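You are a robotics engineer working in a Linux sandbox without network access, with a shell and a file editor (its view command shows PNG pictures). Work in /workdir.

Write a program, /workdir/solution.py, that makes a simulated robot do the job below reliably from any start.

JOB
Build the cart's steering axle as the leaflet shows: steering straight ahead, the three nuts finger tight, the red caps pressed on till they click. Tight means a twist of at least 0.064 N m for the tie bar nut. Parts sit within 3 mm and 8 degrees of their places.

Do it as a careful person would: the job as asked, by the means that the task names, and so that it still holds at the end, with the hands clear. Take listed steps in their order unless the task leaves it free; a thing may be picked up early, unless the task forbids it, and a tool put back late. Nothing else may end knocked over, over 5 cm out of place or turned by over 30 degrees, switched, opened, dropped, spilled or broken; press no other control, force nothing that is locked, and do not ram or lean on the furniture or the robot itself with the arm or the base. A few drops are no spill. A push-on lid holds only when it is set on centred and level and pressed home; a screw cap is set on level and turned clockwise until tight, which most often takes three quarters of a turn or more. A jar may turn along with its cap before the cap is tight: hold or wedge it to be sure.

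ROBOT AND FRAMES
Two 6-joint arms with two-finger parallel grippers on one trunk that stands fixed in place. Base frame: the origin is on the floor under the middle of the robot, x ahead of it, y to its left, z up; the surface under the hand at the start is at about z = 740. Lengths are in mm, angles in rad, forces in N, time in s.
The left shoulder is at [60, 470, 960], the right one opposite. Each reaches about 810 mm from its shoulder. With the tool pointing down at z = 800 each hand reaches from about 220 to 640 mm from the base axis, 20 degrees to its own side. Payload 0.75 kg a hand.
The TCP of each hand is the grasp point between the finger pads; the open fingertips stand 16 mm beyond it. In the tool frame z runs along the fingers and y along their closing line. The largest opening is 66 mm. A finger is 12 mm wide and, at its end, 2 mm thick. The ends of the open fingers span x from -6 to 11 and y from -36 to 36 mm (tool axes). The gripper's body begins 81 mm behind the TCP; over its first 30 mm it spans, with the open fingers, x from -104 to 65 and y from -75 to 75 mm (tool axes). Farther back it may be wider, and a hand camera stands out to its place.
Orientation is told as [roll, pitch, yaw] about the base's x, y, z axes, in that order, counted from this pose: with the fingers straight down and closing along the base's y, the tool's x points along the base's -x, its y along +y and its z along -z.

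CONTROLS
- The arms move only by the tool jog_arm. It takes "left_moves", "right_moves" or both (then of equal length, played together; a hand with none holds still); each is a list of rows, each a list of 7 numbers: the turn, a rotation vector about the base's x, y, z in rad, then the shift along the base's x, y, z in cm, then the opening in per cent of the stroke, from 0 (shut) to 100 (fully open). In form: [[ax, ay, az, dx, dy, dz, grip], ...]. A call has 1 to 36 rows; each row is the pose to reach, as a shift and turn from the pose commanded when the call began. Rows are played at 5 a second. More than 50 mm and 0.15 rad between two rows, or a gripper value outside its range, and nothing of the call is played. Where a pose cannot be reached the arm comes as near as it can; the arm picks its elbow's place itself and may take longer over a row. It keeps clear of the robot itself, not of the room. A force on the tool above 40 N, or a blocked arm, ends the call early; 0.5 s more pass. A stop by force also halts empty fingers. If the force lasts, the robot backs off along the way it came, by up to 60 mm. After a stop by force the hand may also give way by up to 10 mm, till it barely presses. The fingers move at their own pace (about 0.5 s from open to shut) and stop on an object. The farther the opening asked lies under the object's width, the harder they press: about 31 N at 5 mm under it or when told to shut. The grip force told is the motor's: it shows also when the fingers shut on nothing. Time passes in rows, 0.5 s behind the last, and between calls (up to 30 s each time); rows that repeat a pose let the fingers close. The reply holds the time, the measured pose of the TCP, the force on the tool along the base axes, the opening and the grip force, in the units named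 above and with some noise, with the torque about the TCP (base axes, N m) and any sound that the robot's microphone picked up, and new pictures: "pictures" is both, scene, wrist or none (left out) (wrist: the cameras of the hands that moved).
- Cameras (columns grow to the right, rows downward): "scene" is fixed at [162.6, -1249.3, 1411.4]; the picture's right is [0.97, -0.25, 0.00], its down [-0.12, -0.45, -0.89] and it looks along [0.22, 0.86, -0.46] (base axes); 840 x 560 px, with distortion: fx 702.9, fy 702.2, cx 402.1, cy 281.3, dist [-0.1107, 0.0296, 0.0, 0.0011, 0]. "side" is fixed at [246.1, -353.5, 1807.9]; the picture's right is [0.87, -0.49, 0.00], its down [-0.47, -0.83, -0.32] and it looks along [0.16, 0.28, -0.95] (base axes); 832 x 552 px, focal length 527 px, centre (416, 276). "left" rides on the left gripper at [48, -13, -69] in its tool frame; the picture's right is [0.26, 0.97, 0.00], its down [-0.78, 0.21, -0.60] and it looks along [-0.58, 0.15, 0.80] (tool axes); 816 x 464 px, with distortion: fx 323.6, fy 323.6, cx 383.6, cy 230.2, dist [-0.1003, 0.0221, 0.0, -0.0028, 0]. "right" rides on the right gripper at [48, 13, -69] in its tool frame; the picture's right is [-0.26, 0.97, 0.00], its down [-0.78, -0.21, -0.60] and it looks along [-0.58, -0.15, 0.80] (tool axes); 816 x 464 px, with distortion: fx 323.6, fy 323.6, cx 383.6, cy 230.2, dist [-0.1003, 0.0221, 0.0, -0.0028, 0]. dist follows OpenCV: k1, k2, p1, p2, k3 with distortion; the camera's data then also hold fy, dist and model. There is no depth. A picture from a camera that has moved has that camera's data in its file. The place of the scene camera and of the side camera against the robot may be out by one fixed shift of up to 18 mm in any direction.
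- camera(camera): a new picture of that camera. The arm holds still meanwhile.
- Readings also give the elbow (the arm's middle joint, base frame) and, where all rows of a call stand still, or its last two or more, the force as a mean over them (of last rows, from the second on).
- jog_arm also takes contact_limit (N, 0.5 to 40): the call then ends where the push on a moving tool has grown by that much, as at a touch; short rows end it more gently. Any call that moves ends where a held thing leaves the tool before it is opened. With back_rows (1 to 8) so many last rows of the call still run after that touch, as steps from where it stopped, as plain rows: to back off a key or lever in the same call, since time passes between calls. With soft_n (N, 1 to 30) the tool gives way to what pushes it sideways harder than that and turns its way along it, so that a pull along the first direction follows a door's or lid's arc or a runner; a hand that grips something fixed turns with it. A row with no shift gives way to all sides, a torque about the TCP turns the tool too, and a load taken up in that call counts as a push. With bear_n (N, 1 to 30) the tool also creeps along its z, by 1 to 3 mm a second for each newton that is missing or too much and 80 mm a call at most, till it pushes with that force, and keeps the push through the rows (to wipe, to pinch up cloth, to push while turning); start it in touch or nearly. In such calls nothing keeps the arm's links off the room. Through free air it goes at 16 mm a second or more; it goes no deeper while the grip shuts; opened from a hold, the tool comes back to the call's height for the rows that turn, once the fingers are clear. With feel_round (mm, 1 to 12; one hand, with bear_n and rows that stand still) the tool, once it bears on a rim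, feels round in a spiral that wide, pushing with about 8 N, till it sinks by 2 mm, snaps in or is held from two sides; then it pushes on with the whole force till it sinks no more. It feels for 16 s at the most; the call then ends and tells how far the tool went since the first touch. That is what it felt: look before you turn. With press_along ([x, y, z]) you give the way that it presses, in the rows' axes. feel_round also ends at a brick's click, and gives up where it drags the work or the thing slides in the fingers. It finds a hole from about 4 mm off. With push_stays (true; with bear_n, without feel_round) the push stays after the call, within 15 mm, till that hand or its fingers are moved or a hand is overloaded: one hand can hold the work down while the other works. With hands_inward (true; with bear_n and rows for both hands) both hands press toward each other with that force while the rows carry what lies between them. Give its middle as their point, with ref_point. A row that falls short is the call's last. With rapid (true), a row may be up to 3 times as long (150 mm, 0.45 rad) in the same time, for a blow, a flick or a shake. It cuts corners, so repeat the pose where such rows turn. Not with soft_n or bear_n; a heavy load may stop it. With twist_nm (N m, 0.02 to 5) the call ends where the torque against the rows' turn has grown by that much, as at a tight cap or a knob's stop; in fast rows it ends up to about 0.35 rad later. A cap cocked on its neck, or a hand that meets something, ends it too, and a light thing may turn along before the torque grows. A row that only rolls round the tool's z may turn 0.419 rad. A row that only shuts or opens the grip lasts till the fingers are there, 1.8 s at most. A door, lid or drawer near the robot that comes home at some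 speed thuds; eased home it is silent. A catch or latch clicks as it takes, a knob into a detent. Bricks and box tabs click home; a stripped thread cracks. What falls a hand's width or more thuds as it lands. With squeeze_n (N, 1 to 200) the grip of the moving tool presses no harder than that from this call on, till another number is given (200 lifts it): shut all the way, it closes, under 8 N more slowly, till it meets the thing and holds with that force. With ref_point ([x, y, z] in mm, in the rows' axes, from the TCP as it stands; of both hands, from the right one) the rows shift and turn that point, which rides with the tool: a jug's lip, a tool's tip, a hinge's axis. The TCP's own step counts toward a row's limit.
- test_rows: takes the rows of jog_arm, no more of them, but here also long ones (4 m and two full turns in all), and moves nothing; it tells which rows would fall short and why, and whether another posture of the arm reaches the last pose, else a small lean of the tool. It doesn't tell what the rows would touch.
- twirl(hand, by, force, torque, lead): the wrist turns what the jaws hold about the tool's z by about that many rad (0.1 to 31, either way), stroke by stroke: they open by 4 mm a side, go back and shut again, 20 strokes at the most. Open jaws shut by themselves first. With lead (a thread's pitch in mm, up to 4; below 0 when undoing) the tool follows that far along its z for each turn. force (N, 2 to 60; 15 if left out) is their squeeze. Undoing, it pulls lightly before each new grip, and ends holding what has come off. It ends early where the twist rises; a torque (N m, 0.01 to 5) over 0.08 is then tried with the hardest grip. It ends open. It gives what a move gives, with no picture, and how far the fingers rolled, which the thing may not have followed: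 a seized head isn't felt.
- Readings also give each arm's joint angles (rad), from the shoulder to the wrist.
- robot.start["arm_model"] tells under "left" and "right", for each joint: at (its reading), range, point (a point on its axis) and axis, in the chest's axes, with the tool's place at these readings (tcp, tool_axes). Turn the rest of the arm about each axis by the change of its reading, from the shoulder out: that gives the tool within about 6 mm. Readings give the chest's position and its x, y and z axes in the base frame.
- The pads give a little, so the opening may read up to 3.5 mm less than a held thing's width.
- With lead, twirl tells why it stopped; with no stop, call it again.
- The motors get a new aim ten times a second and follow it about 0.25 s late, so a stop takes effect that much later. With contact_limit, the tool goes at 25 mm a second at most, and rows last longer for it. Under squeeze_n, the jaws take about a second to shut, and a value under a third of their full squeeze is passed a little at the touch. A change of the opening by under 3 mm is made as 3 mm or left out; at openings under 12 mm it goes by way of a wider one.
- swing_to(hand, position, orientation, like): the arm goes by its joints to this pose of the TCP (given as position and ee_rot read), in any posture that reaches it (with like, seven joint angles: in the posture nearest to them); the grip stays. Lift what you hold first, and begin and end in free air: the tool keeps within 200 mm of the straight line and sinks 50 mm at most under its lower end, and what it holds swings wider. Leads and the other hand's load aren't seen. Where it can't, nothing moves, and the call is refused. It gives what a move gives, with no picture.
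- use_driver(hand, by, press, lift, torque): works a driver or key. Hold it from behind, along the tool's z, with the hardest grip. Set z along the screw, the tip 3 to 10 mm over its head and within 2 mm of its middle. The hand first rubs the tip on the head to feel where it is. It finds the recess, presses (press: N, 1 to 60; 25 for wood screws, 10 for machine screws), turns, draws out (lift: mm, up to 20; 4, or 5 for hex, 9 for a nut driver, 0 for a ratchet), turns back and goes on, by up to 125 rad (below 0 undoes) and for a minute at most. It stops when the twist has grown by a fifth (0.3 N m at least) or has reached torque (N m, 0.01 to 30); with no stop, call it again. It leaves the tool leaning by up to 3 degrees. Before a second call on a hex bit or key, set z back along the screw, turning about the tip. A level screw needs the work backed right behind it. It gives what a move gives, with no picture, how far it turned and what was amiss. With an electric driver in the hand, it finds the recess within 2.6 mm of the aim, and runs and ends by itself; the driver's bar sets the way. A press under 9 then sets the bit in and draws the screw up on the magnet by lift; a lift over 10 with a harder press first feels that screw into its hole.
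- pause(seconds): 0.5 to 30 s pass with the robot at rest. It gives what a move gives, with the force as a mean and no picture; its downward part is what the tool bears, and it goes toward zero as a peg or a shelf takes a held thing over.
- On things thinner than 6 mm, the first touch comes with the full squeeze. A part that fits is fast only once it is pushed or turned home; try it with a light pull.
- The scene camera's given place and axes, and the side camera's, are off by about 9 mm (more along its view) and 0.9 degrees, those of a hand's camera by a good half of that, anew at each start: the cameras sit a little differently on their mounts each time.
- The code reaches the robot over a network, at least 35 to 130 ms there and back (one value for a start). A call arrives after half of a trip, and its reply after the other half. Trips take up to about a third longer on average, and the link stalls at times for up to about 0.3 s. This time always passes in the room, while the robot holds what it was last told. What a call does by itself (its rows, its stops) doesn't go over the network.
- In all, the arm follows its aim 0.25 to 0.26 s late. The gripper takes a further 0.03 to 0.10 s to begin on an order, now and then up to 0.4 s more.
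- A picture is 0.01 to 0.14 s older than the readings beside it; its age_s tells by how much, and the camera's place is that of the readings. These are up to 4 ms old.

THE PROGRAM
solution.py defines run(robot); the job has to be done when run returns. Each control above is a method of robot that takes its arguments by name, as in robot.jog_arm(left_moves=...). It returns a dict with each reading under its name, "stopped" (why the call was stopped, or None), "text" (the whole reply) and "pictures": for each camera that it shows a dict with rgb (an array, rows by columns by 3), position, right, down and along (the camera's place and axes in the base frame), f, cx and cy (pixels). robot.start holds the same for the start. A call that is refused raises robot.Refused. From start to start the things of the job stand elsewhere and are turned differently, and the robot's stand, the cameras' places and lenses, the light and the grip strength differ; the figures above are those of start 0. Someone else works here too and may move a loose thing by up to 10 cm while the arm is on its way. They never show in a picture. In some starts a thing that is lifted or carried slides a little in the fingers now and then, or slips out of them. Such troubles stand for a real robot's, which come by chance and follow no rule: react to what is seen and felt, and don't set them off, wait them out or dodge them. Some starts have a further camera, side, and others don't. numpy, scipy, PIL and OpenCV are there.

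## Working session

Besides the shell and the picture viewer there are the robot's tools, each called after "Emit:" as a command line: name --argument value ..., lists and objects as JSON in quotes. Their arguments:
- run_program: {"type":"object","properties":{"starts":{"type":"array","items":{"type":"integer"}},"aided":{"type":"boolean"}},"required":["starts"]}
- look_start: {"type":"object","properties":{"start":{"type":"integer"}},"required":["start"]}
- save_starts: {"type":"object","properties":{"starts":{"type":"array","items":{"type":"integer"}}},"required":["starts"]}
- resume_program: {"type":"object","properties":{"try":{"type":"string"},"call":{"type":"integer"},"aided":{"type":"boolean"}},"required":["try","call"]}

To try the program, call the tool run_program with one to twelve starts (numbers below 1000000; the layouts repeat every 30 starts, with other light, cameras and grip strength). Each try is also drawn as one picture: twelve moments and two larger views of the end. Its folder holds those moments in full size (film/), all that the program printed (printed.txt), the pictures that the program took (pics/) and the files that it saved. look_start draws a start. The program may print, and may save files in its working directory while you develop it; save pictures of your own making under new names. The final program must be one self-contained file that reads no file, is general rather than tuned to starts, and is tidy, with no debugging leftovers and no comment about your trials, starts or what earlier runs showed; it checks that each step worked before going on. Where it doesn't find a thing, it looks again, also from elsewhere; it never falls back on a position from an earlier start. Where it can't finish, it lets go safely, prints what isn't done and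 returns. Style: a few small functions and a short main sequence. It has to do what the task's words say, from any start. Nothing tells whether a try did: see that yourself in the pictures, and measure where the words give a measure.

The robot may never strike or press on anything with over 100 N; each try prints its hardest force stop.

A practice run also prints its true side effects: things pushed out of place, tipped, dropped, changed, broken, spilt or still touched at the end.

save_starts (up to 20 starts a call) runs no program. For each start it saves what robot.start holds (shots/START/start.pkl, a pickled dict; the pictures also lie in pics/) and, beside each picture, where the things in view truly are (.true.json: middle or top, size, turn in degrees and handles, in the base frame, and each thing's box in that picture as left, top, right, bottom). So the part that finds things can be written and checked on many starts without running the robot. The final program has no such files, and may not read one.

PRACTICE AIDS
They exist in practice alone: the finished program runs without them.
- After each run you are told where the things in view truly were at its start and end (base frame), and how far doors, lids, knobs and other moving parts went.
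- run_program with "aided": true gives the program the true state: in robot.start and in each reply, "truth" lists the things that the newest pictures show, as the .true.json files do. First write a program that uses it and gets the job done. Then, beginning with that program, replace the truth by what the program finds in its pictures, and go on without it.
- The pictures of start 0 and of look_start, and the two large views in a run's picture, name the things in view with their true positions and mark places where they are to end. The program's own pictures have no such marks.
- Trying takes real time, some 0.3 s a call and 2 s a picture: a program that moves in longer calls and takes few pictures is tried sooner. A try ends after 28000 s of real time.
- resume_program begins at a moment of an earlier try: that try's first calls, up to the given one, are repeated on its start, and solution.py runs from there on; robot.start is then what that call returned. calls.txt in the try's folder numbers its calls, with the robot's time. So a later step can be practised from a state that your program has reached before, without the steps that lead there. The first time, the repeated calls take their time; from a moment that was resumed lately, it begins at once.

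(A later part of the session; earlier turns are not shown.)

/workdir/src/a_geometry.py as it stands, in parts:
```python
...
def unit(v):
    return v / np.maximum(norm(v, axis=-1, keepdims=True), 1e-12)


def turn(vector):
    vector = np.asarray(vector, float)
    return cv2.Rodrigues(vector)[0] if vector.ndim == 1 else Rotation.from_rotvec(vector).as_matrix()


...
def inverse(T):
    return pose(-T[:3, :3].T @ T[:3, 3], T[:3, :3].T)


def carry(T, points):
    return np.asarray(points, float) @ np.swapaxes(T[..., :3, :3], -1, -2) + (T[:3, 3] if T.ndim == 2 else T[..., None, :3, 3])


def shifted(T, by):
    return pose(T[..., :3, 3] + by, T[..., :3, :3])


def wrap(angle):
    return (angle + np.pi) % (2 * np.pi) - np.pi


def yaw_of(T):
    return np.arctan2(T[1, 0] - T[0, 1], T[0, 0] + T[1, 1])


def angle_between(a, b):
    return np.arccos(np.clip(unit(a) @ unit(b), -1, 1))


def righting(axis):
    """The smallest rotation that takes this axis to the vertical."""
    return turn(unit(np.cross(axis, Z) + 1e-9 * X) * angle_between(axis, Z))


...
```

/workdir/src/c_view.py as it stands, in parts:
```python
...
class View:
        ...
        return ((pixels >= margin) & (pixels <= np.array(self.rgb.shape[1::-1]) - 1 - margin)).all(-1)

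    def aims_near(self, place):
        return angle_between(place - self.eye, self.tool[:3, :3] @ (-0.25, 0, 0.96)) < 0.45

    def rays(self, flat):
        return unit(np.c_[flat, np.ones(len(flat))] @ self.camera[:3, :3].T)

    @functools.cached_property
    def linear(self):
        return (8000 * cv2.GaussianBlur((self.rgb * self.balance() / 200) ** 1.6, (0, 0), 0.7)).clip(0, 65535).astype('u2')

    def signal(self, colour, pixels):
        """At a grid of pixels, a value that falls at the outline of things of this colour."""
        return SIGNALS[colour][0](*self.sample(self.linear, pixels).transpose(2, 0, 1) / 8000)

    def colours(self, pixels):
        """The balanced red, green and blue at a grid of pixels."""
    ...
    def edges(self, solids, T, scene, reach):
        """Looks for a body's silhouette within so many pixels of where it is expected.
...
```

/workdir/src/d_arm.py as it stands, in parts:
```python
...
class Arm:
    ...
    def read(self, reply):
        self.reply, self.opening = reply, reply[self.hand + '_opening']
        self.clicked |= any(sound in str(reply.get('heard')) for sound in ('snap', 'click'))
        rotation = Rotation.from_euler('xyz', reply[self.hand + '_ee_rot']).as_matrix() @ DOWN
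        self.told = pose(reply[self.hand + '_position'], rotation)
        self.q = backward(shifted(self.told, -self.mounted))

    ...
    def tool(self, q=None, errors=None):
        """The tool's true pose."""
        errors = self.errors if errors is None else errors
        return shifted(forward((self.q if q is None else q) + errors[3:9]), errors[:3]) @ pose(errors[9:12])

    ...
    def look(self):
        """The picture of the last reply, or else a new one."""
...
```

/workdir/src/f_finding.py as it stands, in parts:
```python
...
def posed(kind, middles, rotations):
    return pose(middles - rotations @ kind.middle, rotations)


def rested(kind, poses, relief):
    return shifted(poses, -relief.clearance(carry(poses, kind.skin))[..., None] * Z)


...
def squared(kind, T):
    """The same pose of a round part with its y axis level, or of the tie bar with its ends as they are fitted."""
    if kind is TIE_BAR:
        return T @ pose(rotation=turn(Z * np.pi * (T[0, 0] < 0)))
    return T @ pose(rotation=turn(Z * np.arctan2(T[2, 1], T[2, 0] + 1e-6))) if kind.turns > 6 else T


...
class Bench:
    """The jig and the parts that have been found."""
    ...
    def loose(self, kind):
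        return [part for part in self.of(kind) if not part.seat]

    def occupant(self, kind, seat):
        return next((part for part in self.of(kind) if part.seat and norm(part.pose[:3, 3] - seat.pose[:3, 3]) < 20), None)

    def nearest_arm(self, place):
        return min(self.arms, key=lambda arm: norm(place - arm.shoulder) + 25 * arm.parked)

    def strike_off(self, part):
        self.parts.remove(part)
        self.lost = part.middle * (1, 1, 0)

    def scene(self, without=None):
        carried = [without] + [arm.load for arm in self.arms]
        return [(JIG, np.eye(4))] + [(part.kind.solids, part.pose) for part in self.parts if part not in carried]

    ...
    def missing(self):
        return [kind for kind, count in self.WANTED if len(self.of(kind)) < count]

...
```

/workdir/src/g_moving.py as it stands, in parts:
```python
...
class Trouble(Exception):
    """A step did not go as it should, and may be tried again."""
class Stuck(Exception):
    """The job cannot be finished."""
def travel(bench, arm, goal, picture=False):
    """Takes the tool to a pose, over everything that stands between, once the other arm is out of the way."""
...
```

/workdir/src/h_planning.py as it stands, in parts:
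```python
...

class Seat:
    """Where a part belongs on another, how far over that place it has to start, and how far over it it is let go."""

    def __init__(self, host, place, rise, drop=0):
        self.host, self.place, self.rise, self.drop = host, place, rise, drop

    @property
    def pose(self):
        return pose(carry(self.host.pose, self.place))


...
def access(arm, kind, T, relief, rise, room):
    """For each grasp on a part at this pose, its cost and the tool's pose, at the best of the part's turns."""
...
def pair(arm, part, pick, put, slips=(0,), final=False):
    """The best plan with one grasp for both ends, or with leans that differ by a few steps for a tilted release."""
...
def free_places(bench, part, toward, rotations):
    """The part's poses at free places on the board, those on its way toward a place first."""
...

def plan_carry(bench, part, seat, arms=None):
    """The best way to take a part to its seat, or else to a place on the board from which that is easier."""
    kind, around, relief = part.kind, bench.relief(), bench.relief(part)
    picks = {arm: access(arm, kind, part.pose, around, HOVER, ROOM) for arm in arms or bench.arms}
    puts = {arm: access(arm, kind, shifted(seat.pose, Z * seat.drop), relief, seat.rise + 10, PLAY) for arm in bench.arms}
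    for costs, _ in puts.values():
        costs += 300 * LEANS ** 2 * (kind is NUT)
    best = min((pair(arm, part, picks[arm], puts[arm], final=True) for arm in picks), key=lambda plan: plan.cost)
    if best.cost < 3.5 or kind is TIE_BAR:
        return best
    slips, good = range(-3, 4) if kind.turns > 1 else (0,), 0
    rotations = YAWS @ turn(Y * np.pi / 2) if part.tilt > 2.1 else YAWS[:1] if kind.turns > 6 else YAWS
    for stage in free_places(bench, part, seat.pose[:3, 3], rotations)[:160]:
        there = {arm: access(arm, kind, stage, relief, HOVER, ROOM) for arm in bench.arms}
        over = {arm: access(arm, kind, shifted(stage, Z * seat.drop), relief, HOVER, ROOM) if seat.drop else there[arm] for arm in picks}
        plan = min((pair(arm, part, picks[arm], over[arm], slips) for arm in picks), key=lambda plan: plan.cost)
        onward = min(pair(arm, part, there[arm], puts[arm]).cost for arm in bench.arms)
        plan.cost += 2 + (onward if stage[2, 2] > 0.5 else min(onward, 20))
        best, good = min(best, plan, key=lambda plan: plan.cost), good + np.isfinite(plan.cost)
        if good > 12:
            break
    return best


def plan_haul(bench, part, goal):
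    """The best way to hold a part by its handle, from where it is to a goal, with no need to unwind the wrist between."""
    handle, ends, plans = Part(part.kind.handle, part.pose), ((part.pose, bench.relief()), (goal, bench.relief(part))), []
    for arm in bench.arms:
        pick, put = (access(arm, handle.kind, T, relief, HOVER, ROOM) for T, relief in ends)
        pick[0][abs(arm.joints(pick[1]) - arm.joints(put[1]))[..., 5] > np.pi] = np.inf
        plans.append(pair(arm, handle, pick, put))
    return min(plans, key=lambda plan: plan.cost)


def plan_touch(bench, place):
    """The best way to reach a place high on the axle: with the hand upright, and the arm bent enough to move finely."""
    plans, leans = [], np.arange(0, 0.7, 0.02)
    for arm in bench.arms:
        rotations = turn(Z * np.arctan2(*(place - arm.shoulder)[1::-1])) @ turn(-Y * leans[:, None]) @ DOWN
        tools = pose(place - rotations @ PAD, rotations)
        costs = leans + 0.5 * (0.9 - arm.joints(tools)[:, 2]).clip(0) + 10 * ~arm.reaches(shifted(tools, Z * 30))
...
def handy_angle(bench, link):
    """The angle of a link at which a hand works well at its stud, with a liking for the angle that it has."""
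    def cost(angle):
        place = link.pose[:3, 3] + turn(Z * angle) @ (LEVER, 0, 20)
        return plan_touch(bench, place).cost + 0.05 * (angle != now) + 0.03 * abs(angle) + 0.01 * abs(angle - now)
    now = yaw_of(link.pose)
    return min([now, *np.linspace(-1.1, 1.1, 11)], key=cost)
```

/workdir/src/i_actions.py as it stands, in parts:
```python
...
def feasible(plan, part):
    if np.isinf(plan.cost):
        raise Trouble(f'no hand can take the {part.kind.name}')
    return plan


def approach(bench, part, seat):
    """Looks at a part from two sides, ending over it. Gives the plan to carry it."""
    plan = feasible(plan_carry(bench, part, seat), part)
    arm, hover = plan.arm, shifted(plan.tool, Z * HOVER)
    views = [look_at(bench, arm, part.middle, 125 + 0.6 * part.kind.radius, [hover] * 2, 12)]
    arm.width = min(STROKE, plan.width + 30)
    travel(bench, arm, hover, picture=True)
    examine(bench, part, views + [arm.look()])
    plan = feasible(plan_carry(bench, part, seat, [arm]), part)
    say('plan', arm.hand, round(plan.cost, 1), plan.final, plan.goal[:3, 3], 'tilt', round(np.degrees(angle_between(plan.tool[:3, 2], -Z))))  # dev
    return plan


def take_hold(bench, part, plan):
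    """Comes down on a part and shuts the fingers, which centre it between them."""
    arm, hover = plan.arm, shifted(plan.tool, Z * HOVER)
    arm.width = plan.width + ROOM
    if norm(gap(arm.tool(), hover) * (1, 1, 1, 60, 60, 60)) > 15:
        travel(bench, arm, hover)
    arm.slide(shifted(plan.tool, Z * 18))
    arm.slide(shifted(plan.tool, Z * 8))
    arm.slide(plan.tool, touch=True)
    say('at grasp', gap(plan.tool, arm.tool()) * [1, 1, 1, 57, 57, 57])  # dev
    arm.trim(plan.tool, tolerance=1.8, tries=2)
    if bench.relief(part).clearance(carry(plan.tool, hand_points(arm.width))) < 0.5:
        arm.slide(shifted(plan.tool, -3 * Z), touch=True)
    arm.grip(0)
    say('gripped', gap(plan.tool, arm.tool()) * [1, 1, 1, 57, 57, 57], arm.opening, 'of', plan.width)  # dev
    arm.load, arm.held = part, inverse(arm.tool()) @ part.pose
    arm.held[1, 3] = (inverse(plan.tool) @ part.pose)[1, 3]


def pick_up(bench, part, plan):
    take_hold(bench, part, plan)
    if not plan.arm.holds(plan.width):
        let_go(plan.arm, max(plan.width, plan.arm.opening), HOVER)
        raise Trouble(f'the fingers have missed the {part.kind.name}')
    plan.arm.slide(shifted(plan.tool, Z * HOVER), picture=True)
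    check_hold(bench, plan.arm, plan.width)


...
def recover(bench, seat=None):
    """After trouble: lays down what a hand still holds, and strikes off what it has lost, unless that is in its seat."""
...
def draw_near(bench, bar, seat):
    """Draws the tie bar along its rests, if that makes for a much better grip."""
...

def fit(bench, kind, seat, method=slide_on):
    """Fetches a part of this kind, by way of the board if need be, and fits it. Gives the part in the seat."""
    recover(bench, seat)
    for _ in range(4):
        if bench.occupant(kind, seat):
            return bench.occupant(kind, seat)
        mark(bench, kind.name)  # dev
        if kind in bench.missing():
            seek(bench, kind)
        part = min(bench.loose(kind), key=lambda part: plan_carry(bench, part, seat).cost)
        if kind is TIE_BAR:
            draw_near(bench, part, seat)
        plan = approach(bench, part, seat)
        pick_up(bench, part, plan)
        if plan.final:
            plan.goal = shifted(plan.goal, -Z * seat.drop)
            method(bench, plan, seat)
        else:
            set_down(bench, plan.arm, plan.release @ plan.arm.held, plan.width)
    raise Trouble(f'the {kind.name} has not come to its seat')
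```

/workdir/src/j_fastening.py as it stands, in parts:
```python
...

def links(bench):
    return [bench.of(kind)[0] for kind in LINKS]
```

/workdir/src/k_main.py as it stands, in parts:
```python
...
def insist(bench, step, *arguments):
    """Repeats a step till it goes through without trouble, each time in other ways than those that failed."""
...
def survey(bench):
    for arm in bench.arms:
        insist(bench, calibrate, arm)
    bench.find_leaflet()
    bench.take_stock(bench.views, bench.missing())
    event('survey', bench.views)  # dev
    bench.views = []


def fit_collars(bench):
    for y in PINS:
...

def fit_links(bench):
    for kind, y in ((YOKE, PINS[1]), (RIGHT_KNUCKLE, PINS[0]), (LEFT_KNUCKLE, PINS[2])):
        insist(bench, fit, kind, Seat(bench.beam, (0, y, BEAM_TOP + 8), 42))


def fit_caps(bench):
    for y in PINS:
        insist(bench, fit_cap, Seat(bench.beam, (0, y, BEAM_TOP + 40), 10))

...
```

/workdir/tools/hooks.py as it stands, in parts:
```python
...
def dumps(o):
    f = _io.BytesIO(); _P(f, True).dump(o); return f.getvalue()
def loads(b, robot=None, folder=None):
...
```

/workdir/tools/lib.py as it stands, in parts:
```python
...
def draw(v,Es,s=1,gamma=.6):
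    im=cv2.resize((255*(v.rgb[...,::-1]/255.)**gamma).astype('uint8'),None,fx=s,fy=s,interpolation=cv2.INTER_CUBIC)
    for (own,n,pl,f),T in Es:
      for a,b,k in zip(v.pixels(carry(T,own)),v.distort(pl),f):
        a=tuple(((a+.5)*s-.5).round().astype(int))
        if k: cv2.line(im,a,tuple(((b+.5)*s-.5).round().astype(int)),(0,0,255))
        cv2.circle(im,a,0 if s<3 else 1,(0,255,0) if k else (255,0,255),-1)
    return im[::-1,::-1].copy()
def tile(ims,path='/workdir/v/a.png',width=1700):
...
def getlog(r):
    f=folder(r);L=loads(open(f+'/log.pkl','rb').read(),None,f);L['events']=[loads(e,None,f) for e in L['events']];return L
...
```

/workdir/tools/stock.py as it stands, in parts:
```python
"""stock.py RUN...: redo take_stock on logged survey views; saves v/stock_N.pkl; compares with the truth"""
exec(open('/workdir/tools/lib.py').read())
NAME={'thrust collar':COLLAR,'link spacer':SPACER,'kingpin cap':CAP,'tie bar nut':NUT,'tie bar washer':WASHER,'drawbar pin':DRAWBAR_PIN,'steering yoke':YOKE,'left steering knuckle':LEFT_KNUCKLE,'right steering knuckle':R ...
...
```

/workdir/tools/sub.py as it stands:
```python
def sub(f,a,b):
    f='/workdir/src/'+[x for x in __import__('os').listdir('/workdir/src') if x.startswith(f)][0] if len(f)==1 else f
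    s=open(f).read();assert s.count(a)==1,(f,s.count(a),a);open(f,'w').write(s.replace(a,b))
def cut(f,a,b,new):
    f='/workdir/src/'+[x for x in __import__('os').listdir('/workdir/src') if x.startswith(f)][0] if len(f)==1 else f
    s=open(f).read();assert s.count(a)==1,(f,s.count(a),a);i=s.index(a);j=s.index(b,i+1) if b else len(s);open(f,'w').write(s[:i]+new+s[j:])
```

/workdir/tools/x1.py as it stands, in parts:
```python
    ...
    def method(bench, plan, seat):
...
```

```bash
cd /workdir; cat > /tmp/e7.py <<'EOF'
exec(open('/workdir/tools/sub.py').read())
cut('h','def plan_carry','def plan_haul','''def plan_carry(bench, part, seat, arms=None):
    """The best way to take a part to its seat, or else to a place on the board from which that is easier."""
    kind, around, relief = part.kind, bench.relief(), bench.relief(part)
    picks = {arm: access(arm, kind, part.pose, around, HOVER, ROOM) for arm in arms or bench.arms}
    puts = {arm: access(arm, kind, shifted(seat.pose, Z * seat.drop), relief, seat.rise + 10, PLAY) for arm in bench.arms}
    for costs, _ in puts.values():
        costs += 300 * LEANS ** 2 * (kind is NUT)
    best = min((pair(arm, part, picks[arm], puts[arm], final=True) for arm in picks), key=cost_of)
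    if best.cost < 3.5 or kind is TIE_BAR or all(np.isinf(costs).all() for costs, _ in picks.values()):
        return best
    for rotations in [YAWS[:1] if kind.turns > 6 else YAWS] + [YAWS @ turn(Y * np.pi / 2)] * (part.tilt > 1):
        relays = (plan_relay(part, stage, seat.drop, relief, picks, puts) for stage in free_places(bench, part, seat.pose[:3, 3], rotations)[:160])
        best = min([best, *itertools.islice((plan for plan in relays if np.isfinite(plan.cost)), 12)], key=cost_of)
        if np.isfinite(best.cost):
            break
    return best


def plan_relay(part, stage, drop, relief, picks, puts):
    """The best way to take a part to a pose on the board, with the cost of going on from there."""
    kind, slips = part.kind, range(-3, 4) if part.kind.turns > 1 else (0,)
    over = {arm: access(arm, kind, shifted(stage, Z * drop), relief, HOVER, ROOM) for arm in picks}
    plan = min((pair(arm, part, picks[arm], over[arm], slips) for arm in picks), key=cost_of)
    if np.isfinite(plan.cost):
        there = {arm: over[arm] if arm in over and not drop else access(arm, kind, stage, relief, HOVER, ROOM) for arm in puts}
        onward = min(pair(arm, part, there[arm], puts[arm]).cost for arm in puts)
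        if stage[2, 2] < 0.5:
            upright = access(plan.arm, kind, pose(stage[:3, 3] * (1, 1, 0)), relief, HOVER, ROOM)
            onward = min(onward, 5 + pair(plan.arm, part, there[plan.arm], upright, slips).cost)
        plan.cost += 2 + onward
    return plan


def grasp_cost(bench, part, relief):
    return min((access(arm, part.kind, part.pose, relief, HOVER, ROOM)[0] + grasps(part.kind)[2]).min() for arm in bench.arms)


def plan_uncovering(bench, part):
    """The link that hinders the grasp on a part and an angle at which it does so least, if there is such a link."""
    if not swept(part.middle, 70):
        return None
    best, least = None, grasp_cost(bench, part, bench.relief()) - 1.8
    for link in bench.of(YOKE) if bench.tied else [link for link in links(bench) if link.seat and norm(link.middle - part.middle) < 170]:
        poses, now = [other.pose for other in bench.parts], yaw_of(link.pose)
        for angle in ANGLES:
            bench.swing(link, angle)
            cost = grasp_cost(bench, part, bench.relief()) + 0.3 * abs(angle - now)
            if cost < least:
                best, least = (link, angle), cost
        for other, T in zip(bench.parts, poses):
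            other.pose = T
    return best


''')
sub('h',"key=lambda plan: plan.cost)\n\n\ndef plan_touch","key=cost_of)\n\n\ndef plan_touch")
sub('h',"key=lambda plan: plan.cost)\n\n\ndef handy","key=cost_of)\n\n\ndef handy")
sub('h',"return min([now, *np.linspace(-1.1, 1.1, 11)], key=cost)","return min([now, *ANGLES], key=cost)")
sub('h','''

class Seat:''','''ANGLES = np.linspace(-1.1, 1.1, 11)
SWEEP = np.vstack([carry(pose(Y * y, turn(Z * angle)), kind.skin)[:, :2] for kind, y in zip(LINKS, PINS) for angle in ANGLES])


class Seat:''')
sub('h','''@functools.cache
def grasps''','''def cost_of(plan):
    return plan.cost


def links(bench):
    return [link for kind in LINKS for link in bench.of(kind)]


def swept(place, margin):
    """Whether the links come this near to a place as they swing."""
    return norm(SWEEP - place[:2], axis=1).min() < margin


@functools.cache
def grasps''')
cut('j','\n\ndef links(bench)',None,'')
# ---- actions
cut('i','def approach','def take_hold','''def approach(bench, part, seat):
    """Looks at a part from two sides, ending over it. Gives the plan to carry it."""
    plan = plan_carry(bench, part, seat)
    if np.isinf(plan.cost):
        arm = bench.nearest_arm(part.middle)
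        first = look_at(bench, arm, part.middle, 150 + part.kind.radius, floor=12)
        examine(bench, part, [first, look_at(bench, arm, part.middle, 150 + part.kind.radius, [first.tool] * 2, 12)])
        plan = feasible(plan_carry(bench, part, seat), part)
    arm, hover = plan.arm, shifted(plan.tool, Z * HOVER)
    views = [look_at(bench, arm, part.middle, 125 + 0.6 * part.kind.radius, [hover] * 2, 12)]
    arm.width = min(STROKE, plan.width + 30)
    travel(bench, arm, hover, picture=True)
    examine(bench, part, views + [arm.look()])
    plan = feasible(plan_carry(bench, part, seat, [arm]), part)
    say('plan', arm.hand, round(plan.cost, 1), plan.final, plan.goal[:3, 3], 'tilt', round(np.degrees(angle_between(plan.tool[:3, 2], -Z))))  # dev
    return plan


''')
sub('i','''        let_go(plan.arm, max(plan.width, plan.arm.opening), HOVER)
''','''        let_go(plan.arm, max(plan.width, plan.arm.opening), HOVER)
        bench.strike_off(part)
''')
cut('i','def fit(bench',None,'''def move_aside(bench, part):
    """Takes a loose part to a place on the board where the links do not come."""
    for _ in range(3):
        spots = [T[:3, 3] for T in free_places(bench, part, part.middle, YAWS[:1]) if not swept(T[:3, 3], 45)]
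        seat = min((Seat(bench.beam, spot, HOVER) for spot in spots[:4]), key=lambda seat: plan_carry(bench, part, seat).cost, default=None)
        if seat is None or not swept(part.middle, 25 if part.kind is DRAWBAR_PIN else 40):
            return
        plan = approach(bench, part, seat)
        pick_up(bench, part, plan)
        set_down(bench, plan.arm, plan.release @ plan.arm.held, plan.width)


def uncover(bench, part, seat):
    """Swings a link off a part that lies under it. If the seat swings too, the part is first brought out into the open."""
    swing = plan_uncovering(bench, part)
    if swing:
        say('uncover', part.kind.name, part.middle, swing[0].kind.name, swing[1])  # dev
        stands_at(bench, *swing, 0.1)
        if swing[0] is seat.host or bench.tied:
            move_aside(bench, part)
            raise Trouble(f'the {part.kind.name} lay under the steering')


def fit(bench, kind, seat, method=slide_on):
    """Fetches a part of this kind, by way of the board if need be, and fits it. Gives the part in the seat."""
    recover(bench, seat)
    for _ in range(5):
        if bench.occupant(kind, seat):
            return bench.occupant(kind, seat)
        mark(bench, kind.name)  # dev
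        if kind in bench.missing():
            seek(bench, kind)
        part = min(bench.loose(kind), key=lambda part: plan_carry(bench, part, seat).cost)
        if kind is TIE_BAR:
            draw_near(bench, part, seat)
        elif kind.turns > 1:
            uncover(bench, part, seat)
        plan = approach(bench, part, seat)
        pick_up(bench, part, plan)
        if plan.final:
            plan.goal = shifted(plan.goal, -Z * seat.drop)
            method(bench, plan, seat)
        else:
            set_down(bench, plan.arm, plan.release @ plan.arm.held, plan.width)
    raise Trouble(f'the {kind.name} has not come to its seat')
''')
sub('k','''    bench.views = []
''','''    bench.views = []
    for kind in bench.missing():
        seek(bench, kind)
''')
sub('k','''def fit_links(bench):
''','''def fit_links(bench):
    def clear_pin(bench):
        recover(bench)
        if DRAWBAR_PIN in bench.missing():
            seek(bench, DRAWBAR_PIN)
        move_aside(bench, bench.of(DRAWBAR_PIN)[0])
    insist(bench, clear_pin)
''')
EOF
python3 /tmp/e7.py; cat > tools/plan.py <<'EOF'
"""plan.py STATE...: plays the whole job on the planner alone"""
exec(open('/workdir/tools/lib.py').read())
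out=[]
def approach(bench,part,seat): return feasible(plan_carry(bench,part,seat),part)
def pick_up(bench,part,plan):
    plan.arm.load,plan.arm.held=part,inverse(plan.tool)@part.pose;out.append('%s:%s%.1f(%d/%d)%s'%(part.kind.name.split()[-1][:4],plan.arm.hand[0],plan.cost,np.degrees(angle_between(plan.tool[:3,2],-Z)),np.degrees(angle_between(plan.release[:3,2],-Z)),'' if plan.final else '~'))
def set_down(bench,arm,goal,width):
    p=arm.load;ax=goal[:3,2];R=righting(ax)@goal[:3,:3] if ax[2]>.6 else righting(np.r_[0,0,1.])@turn(unit(np.cross(ax,ax*(1,1,0))+1e-9)*angle_between(ax,ax*(1,1,0)))@goal[:3,:3]
    p.pose=squared(p.kind,rested(p.kind,posed(p.kind,carry(goal,p.kind.middle),R),bench.relief()));arm.load=None
def put(bench,plan,seat):
    p=plan.arm.load;p.pose,p.seat=plan.goal,seat;plan.arm.load=None
def stands_at(bench,link,angle,tol):
    if abs(yaw_of(link.pose)-angle)<tol: return True
    plan=feasible(plan_haul(bench,link,pose(link.pose[:3,3],turn(Z*angle))),link);out.append('steer-%s:%s%.1f>%d'%(link.kind.name[0],plan.arm.hand[0],plan.cost,np.degrees(angle)))
    bench.swing(link,angle)
    for l in links(bench) if bench.tied else []: l.pose=pose(l.pose[:3,3],turn(Z*angle))
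    bench.swing(link,angle);return False
_fit=fit
def fit(bench,kind,seat,method=None): return _fit(bench,kind,seat,put)
def press_home(bench,cap): pass
def tighten(bench,nut,angle):
    p=plan_touch(bench,carry(nut.seat.host.pose,(LEVER,0,NUT_HOME)));out.append('turn:%.2f'%p.cost)
def take_hold(bench,part,plan): out.append('haul:%.1f'%plan.cost)
def let_go(*a): pass
def look_at(*a,**k): pass
def examine(*a): pass
def seek(bench,kind): raise Stuck('missing '+kind.name)
Arm.slide=Arm.trim=lambda *a,**k:None
mark=lambda *a:None
say=lambda *a:out.append(' '.join(map(str,a)))
_print=print
for f in sys.argv[1:]:
    b=loads(open(f,'rb').read());out.clear();t=time.time();print=lambda s:out.append('!!'+s[17:])
    for step,words in STEPS[1:]:
        try: step(b)
        except Stuck as e: out.append('STUCK '+str(e));break
    _print(f,'%.0fs'%(time.time()-t),' '.join(out),'\n',flush=True)
EOF
(python3 tools/plan.py v/stock_{0,4,7,11}.pkl > /tmp/o1 2>&1 &  python3 tools/plan.py v/stock_{13,15,23,24}.pkl > /tmp/o2 2>&1; wait); cat /tmp/o1 /tmp/o2
```

```text
Traceback (most recent call last):
  File "/workdir/tools/plan.py", line 35, in <module>
    try: step(b)
         ~~~~^^^
  File "/workdir/src/k_main.py", line 31, in fit_collars
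    insist(bench, fit, COLLAR, Seat(bench.beam, (0, y, BEAM_TOP), 50))
    ~~~~~~^^^^^^^^^^^^^^^^^^^^^^^^^^^^^^^^^^^^^^^^^^^^^^^^^^^^^^^^^^^^
  File "/workdir/src/k_main.py", line 11, in insist
    return step(bench, *arguments)
  File "/workdir/tools/plan.py", line 19, in fit
    def fit(bench,kind,seat,method=None): return _fit(bench,kind,seat,put)
                                                 ~~~~^^^^^^^^^^^^^^^^^^^^^
  File "/workdir/src/i_actions.py", line 289, in fit
    part = min(bench.loose(kind), key=lambda part: plan_carry(bench, part, seat).cost)
  File "/workdir/src/i_actions.py", line 289, in <lambda>
    part = min(bench.loose(kind), key=lambda part: plan_carry(bench, part, seat).cost)
                                                   ~~~~~~~~~~^^^^^^^^^^^^^^^^^^^
  File "/workdir/src/h_planning.py", line 114, in plan_carry
    for rotations in [YAWS[:1] if kind.turns > 6 else YAWS] + [YAWS @ turn(Y * np.pi / 2)] * (part.tilt > 1):
                                                              ~~~~~~~~~~~~~~~~~~~~~~~~~~~~~^~~~~~~~~~~~~~~~~
TypeError: can't multiply sequence by non-int of type 'numpy.bool'
Traceback (most recent call last):
  File "/workdir/tools/plan.py", line 35, in <module>
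    try: step(b)
         ~~~~^^^
  File "/workdir/src/k_main.py", line 31, in fit_collars
    insist(bench, fit, COLLAR, Seat(bench.beam, (0, y, BEAM_TOP), 50))
    ~~~~~~^^^^^^^^^^^^^^^^^^^^^^^^^^^^^^^^^^^^^^^^^^^^^^^^^^^^^^^^^^^^
  File "/workdir/src/k_main.py", line 11, in insist
    return step(bench, *arguments)
  File "/workdir/tools/plan.py", line 19, in fit
    def fit(bench,kind,seat,method=None): return _fit(bench,kind,seat,put)
                                                 ~~~~^^^^^^^^^^^^^^^^^^^^^
  File "/workdir/src/i_actions.py", line 289, in fit
    part = min(bench.loose(kind), key=lambda part: plan_carry(bench, part, seat).cost)
  File "/workdir/src/i_actions.py", line 289, in <lambda>
    part = min(bench.loose(kind), key=lambda part: plan_carry(bench, part, seat).cost)
                                                   ~~~~~~~~~~^^^^^^^^^^^^^^^^^^^
  File "/workdir/src/h_planning.py", line 114, in plan_carry
    for rotations in [YAWS[:1] if kind.turns > 6 else YAWS] + [YAWS @ turn(Y * np.pi / 2)] * (part.tilt > 1):
                                                              ~~~~~~~~~~~~~~~~~~~~~~~~~~~~~^~~~~~~~~~~~~~~~~
TypeError: can't multiply sequence by non-int of type 'numpy.bool'
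```

```bash
cd /workdir; sed -i 's/\* (part.tilt > 1):/* int(part.tilt > 1):/' src/h_planning.py
(python3 tools/plan.py v/stock_{0,4,7,11}.pkl > /tmp/o1 2>&1 &  python3 tools/plan.py v/stock_{13,15,23,24}.pkl > /tmp/o2 2>&1; wait); cat /tmp/o1 /tmp/o2
```

```text
v/stock_0.pkl 80s coll:l2.6(0/0)~ coll:r0.3(0/0) coll:l1.9(15/22) coll:l0.3(0/0) yoke:r1.0(7/7) knuc:r1.9(0/0) knuc:l2.5(0/0) cap:l3.0(7/7)~ cap:r0.7(7/7) cap:l2.4(22/22) cap:l2.3(15/14) spac:l2.6(0/0)~ spac:r0.3(0/0) steer-y:r1.5>-63 spac:r3.3(22/22) steer-l:l1.2>50 spac:l8.6(37/52) steer-r:r0.7>-63 steer-l:l1.5>-63 bar:r5.0(30/30) wash:r0.3(7/0) wash:r0.3(0/0) steer-y:r1.4>50 wash:r2.9(0/0)~ wash:l0.6(0/0) nut:r3.1(7/7)~ nut:l0.3(0/0) turn:0.00 steer-y:r1.4>-63 nut:r0.3(0/0) turn:0.00 nut:r21.9(29/44)~ nut:r9.9(30/45)~ nut:r0.3(0/0) turn:0.00 steer-y:r1.5>0 pin:r0.3(7/7) 

v/stock_4.pkl 11s coll:l3.2(7/7)~ coll:r0.3(7/7) coll:l2.3(22/22) !!no hand can take the thrust collar. !!no hand can take the thrust collar. !!no hand can take the thrust collar. !!no hand can take the thrust collar. !!no hand can take the thrust collar. !!no hand can take the thrust collar. !!no hand can take the thrust collar. !!no hand can take the thrust collar. STUCK no hand can take the thrust collar 

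v/stock_7.pkl 68s coll:r1.9(22/22) coll:l2.2(18/22) coll:l0.7(7/7) pin:r0.3(7/7) yoke:r1.0(7/7) knuc:r1.2(0/0) knuc:l1.4(0/0) cap:r2.7(17/29) cap:l2.6(22/22) cap:l16.3(26/14)~ cap:l8.2(37/52) spac:l2.7(0/0)~ spac:r0.3(0/0) steer-y:r1.5>-63 spac:l2.7(0/0)~ spac:r0.3(0/0) steer-l:l1.4>50 spac:l0.4(0/0) steer-r:r0.7>-63 steer-l:l1.7>-63 bar:r4.9(30/30) wash:r0.3(7/7) wash:r0.3(0/0) steer-y:r1.4>50 wash:r3.1(8/0)~ wash:l0.7(0/0) nut:r3.1(7/7)~ nut:l0.3(0/0) turn:0.00 steer-y:r1.4>-63 nut:r0.3(0/0) turn:0.00 nut:r0.3(0/0) turn:0.00 steer-y:r1.5>0 pin:r0.3(7/7) 

v/stock_11.pkl 63s coll:r0.7(7/7) coll:l1.2(2/7) coll:l0.3(7/7) yoke:r1.3(2/14) knuc:r1.3(7/7) knuc:l1.7(7/7) cap:r1.1(7/7) cap:l1.3(15/14) cap:l0.3(7/7) spac:l3.1(7/7)~ spac:r0.7(7/7) steer-y:l0.7>-63 spac:l3.2(0/0)~ spac:r0.7(7/7) steer-l:l0.6>25 spac:l0.7(7/7) steer-r:r0.8>-63 steer-l:l0.8>-63 haul:2.3 bar:r4.0(23/23) wash:r0.3(4/0) wash:r0.7(7/7) steer-y:l2.0>25 wash:r3.3(7/7)~ wash:l0.6(0/0) nut:r3.2(7/7)~ nut:l0.4(0/0) turn:0.00 steer-y:l2.0>-63 nut:r0.8(0/0) turn:0.10 nut:r0.4(0/0) turn:0.00 steer-y:l0.7>0 pin:r0.4(0/0) 

v/stock_13.pkl 62s coll:l3.3(7/7)~ coll:r0.6(7/7) coll:l3.3(29/29) coll:l5.3(30/29) yoke:r2.2(14/14) knuc:r1.7(0/0) knuc:l2.6(0/0) cap:l3.7(0/0)~ cap:r1.2(7/7) cap:l3.7(29/29) uncover red cap [-16.24 196.11   6.9 ] left knuckle 0.2200000000000002 steer-l:l2.4>12 cap:l0.7(7/7) steer-r:r1.0>-37 spac:r0.9(7/7) steer-y:l4.1>-63 spac:l3.4(7/7)~ spac:r0.7(7/7) steer-l:l2.3>63 spac:l8.7(39/52) steer-r:r1.2>-63 steer-l:l3.1>-63 haul:3.9 bar:r6.7(27/27) wash:r0.3(7/7) wash:r0.7(7/7) !!no hand can take the yoke. !!no hand can take the yoke. !!no hand can take the yoke. !!no hand can take the yoke. !!no hand can take the yoke. !!no hand can take the yoke. !!no hand can take the yoke. !!no hand can take the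 yoke. STUCK no hand can take the yoke 

v/stock_15.pkl 91s coll:l2.9(0/0)~ coll:r0.6(0/0) coll:l2.9(0/0)~ coll:r0.6(0/0) coll:l3.4(30/29) pin:r0.3(7/7) yoke:r0.4(4/0) knuc:r6.3(9/37) knuc:l2.8(0/0) cap:r0.3(0/0) cap:r1.3(7/7) cap:l0.7(7/7) spac:l2.9(0/0)~ spac:r0.6(0/0) steer-y:r0.7>-50 spac:l2.9(0/0)~ spac:r0.6(0/0) steer-l:l2.4>63 spac:l1.3(7/7) steer-r:r0.6>-50 steer-l:l3.3>-50 bar:r3.5(22/22) wash:r0.3(7/7) wash:r0.3(0/0) steer-y:r0.6>63 wash:r3.2(0/0)~ wash:l0.6(0/0) nut:r3.0(7/7)~ nut:l0.3(0/0) turn:0.02 steer-y:r0.6>-50 nut:r0.3(0/0) turn:0.00 nut:r20.8(19/29)~ nut:r10.0(30/45)~ nut:r0.3(0/0) turn:0.00 steer-y:r0.7>0 pin:r0.3(7/7) 

v/stock_23.pkl 37s coll:r0.3(7/7) coll:l0.7(7/7) coll:l0.3(7/7) yoke:r1.0(7/7) knuc:r1.8(7/7) knuc:l1.3(7/7) cap:l3.5(15/14)~ cap:r0.3(7/7) cap:l0.7(7/7) cap:l0.3(0/0) spac:r0.7(7/7) steer-y:l0.4>-63 spac:l2.5(22/22) spac:l0.4(0/0) steer-r:r0.8>-63 steer-l:l0.5>-63 bar:r3.9(23/23) wash:r0.3(7/7) wash:r0.3(0/0) wash:r2.2(20/22) nut:r27.2(15/14)~ nut:l8.1(15/7)~ nut:l1.5(0/0) turn:0.00 nut:r0.4(0/0) turn:0.00 nut:r1.9(12/0) turn:0.00 steer-y:l0.4>0 pin:r0.4(0/0) 

v/stock_24.pkl 64s coll:l3.5(7/14)~ coll:r0.6(7/7) coll:l3.8(30/29) coll:l3.3(30/29) pin:r0.3(7/7) yoke:r1.5(14/14) knuc:r6.0(13/29) knuc:l4.6(7/7) cap:r0.3(7/7) cap:l3.3(29/29) cap:l0.7(7/7) steer-r:r1.0>-37 spac:l3.4(7/7)~ spac:r0.7(0/0) steer-y:l5.9>-63 spac:l3.6(7/7)~ spac:r0.8(7/7) steer-l:l2.4>63 uncover spacer [70.25 52.88  4.96] left knuckle 0.44000000000000017 steer-l:l2.1>25 spac:l4.6(29/29) !!the spacer lay under the steering. steer-l:l2.1>63 spac:l0.5(0/0) steer-r:r1.2>-63 steer-l:l3.2>-63 haul:4.2 bar:r7.3(33/33) wash:r0.3(7/7) wash:r0.8(7/7) !!no hand can take the yoke. !!no hand can take the yoke. !!no hand can take the yoke. !!no hand can take the yoke. !!no hand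 can take the yoke. !!no hand can take the yoke. !!no hand can take the yoke. !!no hand can take the yoke. STUCK no hand can take the yoke 
```

```bash
cd /workdir; cat > tools/trackset.py <<'EOF'
TN={'steering yoke':YOKE,'left steering knuckle':LEFT_KNUCKLE,'right steering knuckle':RIGHT_KNUCKLE}
def trackset(r):
    L=getlog(r);C={c[0]:c for c in L['calls']};last={};out=[];T={}
    for n,_,k,o in L['calls']:
        fresh={TN[t['name']]:wrap(np.radians(t['yaw']+90)) for t in o.get('truth',[]) if t['name'] in TN and 'pictures' in k}
        T[n]=fresh
    for e in L['events']:
        if e[1]=='track' and e[2] in LINKS: out.append(dict(run=r,call=e[0],kind=e[2],T=e[3],view=e[4][0],parts=e[5],host=e[5][e[6]],true=T.get(e[4][0].call,{})))
    return out
EOF
cat > /tmp/t1.py <<'EOF'
exec(open('/workdir/tools/lib.py').read());exec(open('/workdir/tools/trackset.py').read())
for s in (0,11,13,15,23,24):
    S=trackset(f'024_start{s}');print(s,len(S),sum(d['kind'] in d['true'] for d in S))
    print('  ',' '.join('%d:%s%.0f%+.1f'%(d['call'],d['kind'].name[0],np.degrees(d['true'][d['kind']]),np.degrees(wrap(yaw_of(d['T'])-d['true'][d['kind']]))) for d in S if d['kind'] in d['true'] and abs(wrap(yaw_of(d['T'])-d['true'][d['kind']]))>0.022))
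L=getlog('024_start0');print([c[3]['truth'] for c in L['calls'] if c[0]==805][0])
EOF
python3 /tmp/t1.py
```

```text
0 187 187
   753:y-56-2.1 755:y-56+15.3 766:y-55-11.2 775:y-63+18.5 781:y-63+19.0 787:y-63+21.2 797:y-63+22.2 830:y-58-2.1 979:y-57-2.2 986:y-55-2.3 996:y-54-2.1 1122:y-55-3.1 1231:y-44-7.0 1257:y-25-20.2 1268:y-25-12.1 1275:y-22-3.8 1303:y-15-3.9 1314:y-13-6.4 1324:y-12-9.6 1334:y-9-5.1 1345:y-6-8.8 1356:y0-4.9 1499:y-59+2.4 1614:y-36-5.0 1750:y-48-2.7
11 0 0
   
13 0 0
   
15 133 133
   589:l56+4.2 591:l56+3.1 652:l58+1.8 696:y-48+24.7 703:y-46+21.7 709:y-46+21.7 715:y-46+21.2 776:y-36-2.5 819:y-13-5.1 829:y-9-6.8 838:y-10-4.7 849:y-8-7.1 902:y-41-3.5 1117:y-49+18.0 1124:y-50+19.1 1131:y-50+18.7 1137:y-51+19.3
23 73 73
   443:y55-5.1
24 22 22
   274:r0-1.3
[{'name': 'left steering knuckle', 'centre': [469.0, 68.0, 800.0], 'size': [77.0, 99.0, 32.0], 'yaw': -154.0, 'tilt': 1, 'foot_top_z': [783.0, 817.0]}, {'name': 'right steering knuckle', 'centre': [421.0, -236.0, 800.0], 'size': [77.0, 99.0, 32.0], 'yaw': -153.0, 'tilt': 1, 'foot_top_z': [783.0, 817.0]}, {'name': 'steering yoke', 'centre': [427.0, -48.0, 801.0], 'size': [46.0, 182.0, 32.0], 'yaw': -153.0, 'tilt': 1, 'foot_top_z': [783.0, 819.0]}, {'name': 'steering tie bar', 'centre': [464.0, -121.0, 801.0], 'size': [303.0, 34.0, 4.0], 'yaw': -90.0, 'tilt': 1, 'foot_top_z': [799.0, 803.0]}, {'name': 'thrust collar', 'centre': [428.0, -189.0, 781.0], 'size': [25.0, 24.0, 8.0], 'yaw': -59.0, 'tilt': 1, 'foot_top_z': [777.0, 785.0]}, {'name': 'link spacer', 'centre': [464.0, -120.0, 794.0], 'size': [16.0, 15.0, 10.0], 'yaw': -111.0, 'tilt': 1, 'foot_top_z': [789.0, 799.0]}, {'name': 'tie bar washer', 'centre': [463.0, 19.0, 804.0], 'size': [21.0, 21.0, 2.0], 'yaw': -31.0, 'tilt': 1, 'foot_top_z': [803.0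, 805.0]}, {'name': 'thrust collar', 'centre': [428.0, -49.0, 781.0], 'size': [25.0, 24.0, 8.0], 'yaw': -33.0, 'tilt': 1, 'foot_top_z': [777.0, 785.0]}, {'name': 'link spacer', 'centre': [464.0, -260.0, 794.0], 'size': [16.0, 15.0, 10.0], 'yaw': -55.0, 'tilt': 1, 'foot_top_z': [789.0, 799.0]}, {'name': 'tie bar washer', 'centre': [434.0, -249.0, 753.0], 'size': [21.0, 21.0, 2.0], 'yaw': -132.0, 'tilt': 180, 'foot_top_z': [752.0, 754.0]}, {'name': 'thrust collar', 'centre': [428.0, 90.0, 781.0], 'size': [25.0, 24.0, 8.0], 'yaw': -137.0, 'tilt': 1, 'foot_top_z': [777.0, 785.0]}, {'name': 'link spacer', 'centre': [463.0, 19.0, 794.0], 'size': [16.0, 15.0, 10.0], 'yaw': -133.0, 'tilt': 1, 'foot_top_z': [789.0, 799.0]}, {'name': 'tie bar washer', 'centre': [464.0, -121.0, 804.0], 'size': [21.0, 21.0, 2.0], 'yaw': 34.0, 'tilt': 1, 'foot_top_z': [803.0, 805.0]}, {'name': 'drawbar pin', 'centre': [286.0, -177.0, 762.0], 'size': [20.0, 20.0, 44.0], 'yaw': -132.0, 'tilt': 0, 'foot_top_z': [740.0, 784.0]}, {'name': 'tie bar nut', 'centre': [410.0, -542.0, 744.0], 'size': [15.0, 13.0, 8.0], 'yaw': 70.0, 'tilt': 0, 'foot_top_z': [740.0, 748.0]}, {'name': 'kingpin cap', 'centre': [428.0, 91.0, 825.0], 'size': [22.0, 22.0, 14.0], 'yaw': -110.0, 'tilt': 0, 'foot_top_z': [818.0, 832.0]}]
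```

```bash
cd /workdir; cat >> tools/trackset.py <<'EOF'
def bench_of(d,offset=0):
    b=Bench([]);b.parts=loads(dumps(d['parts']));b.beam=next(p.seat.host for p in b.parts if p.seat and p.seat.host.kind is BEAM)
    for l in links(b):
        if l.seat and l.kind in d['true']: l.pose=pose(l.pose[:3,3],turn(Z*(d['true'][l.kind]+offset*(b.tied or l.kind is d['kind']))))
    for p in b.parts:
        if p.seat: p.pose=pose(p.seat.pose[:3,3],p.pose[:3,:3])
    return b,b.of(d['kind'])[0]
EOF
cat > /tmp/t2.py <<'EOF'
exec(open('/workdir/tools/lib.py').read());exec(open('/workdir/tools/trackset.py').read())
ims=[]
for s,calls in ((0,(755,1257)),(15,(589,696,1117)),(23,(443,))):
    for d in trackset(f'024_start{s}'):
        if d['call'] in calls:
            b,h=bench_of(d);v=d['view'];sc=b.scene()
            im=draw(v,[(v.edges(p.kind.solids,p.pose,sc,3),p.pose) for p in b.parts+[b.beam] if p.seat or p is b.beam],1);cv2.putText(im,f"{s} {d['call']}",(2,14),0,.5,(255,255,255));ims.append(im)
tile(ims)
EOF
python3 /tmp/t2.py
```

```text
(no output)
```

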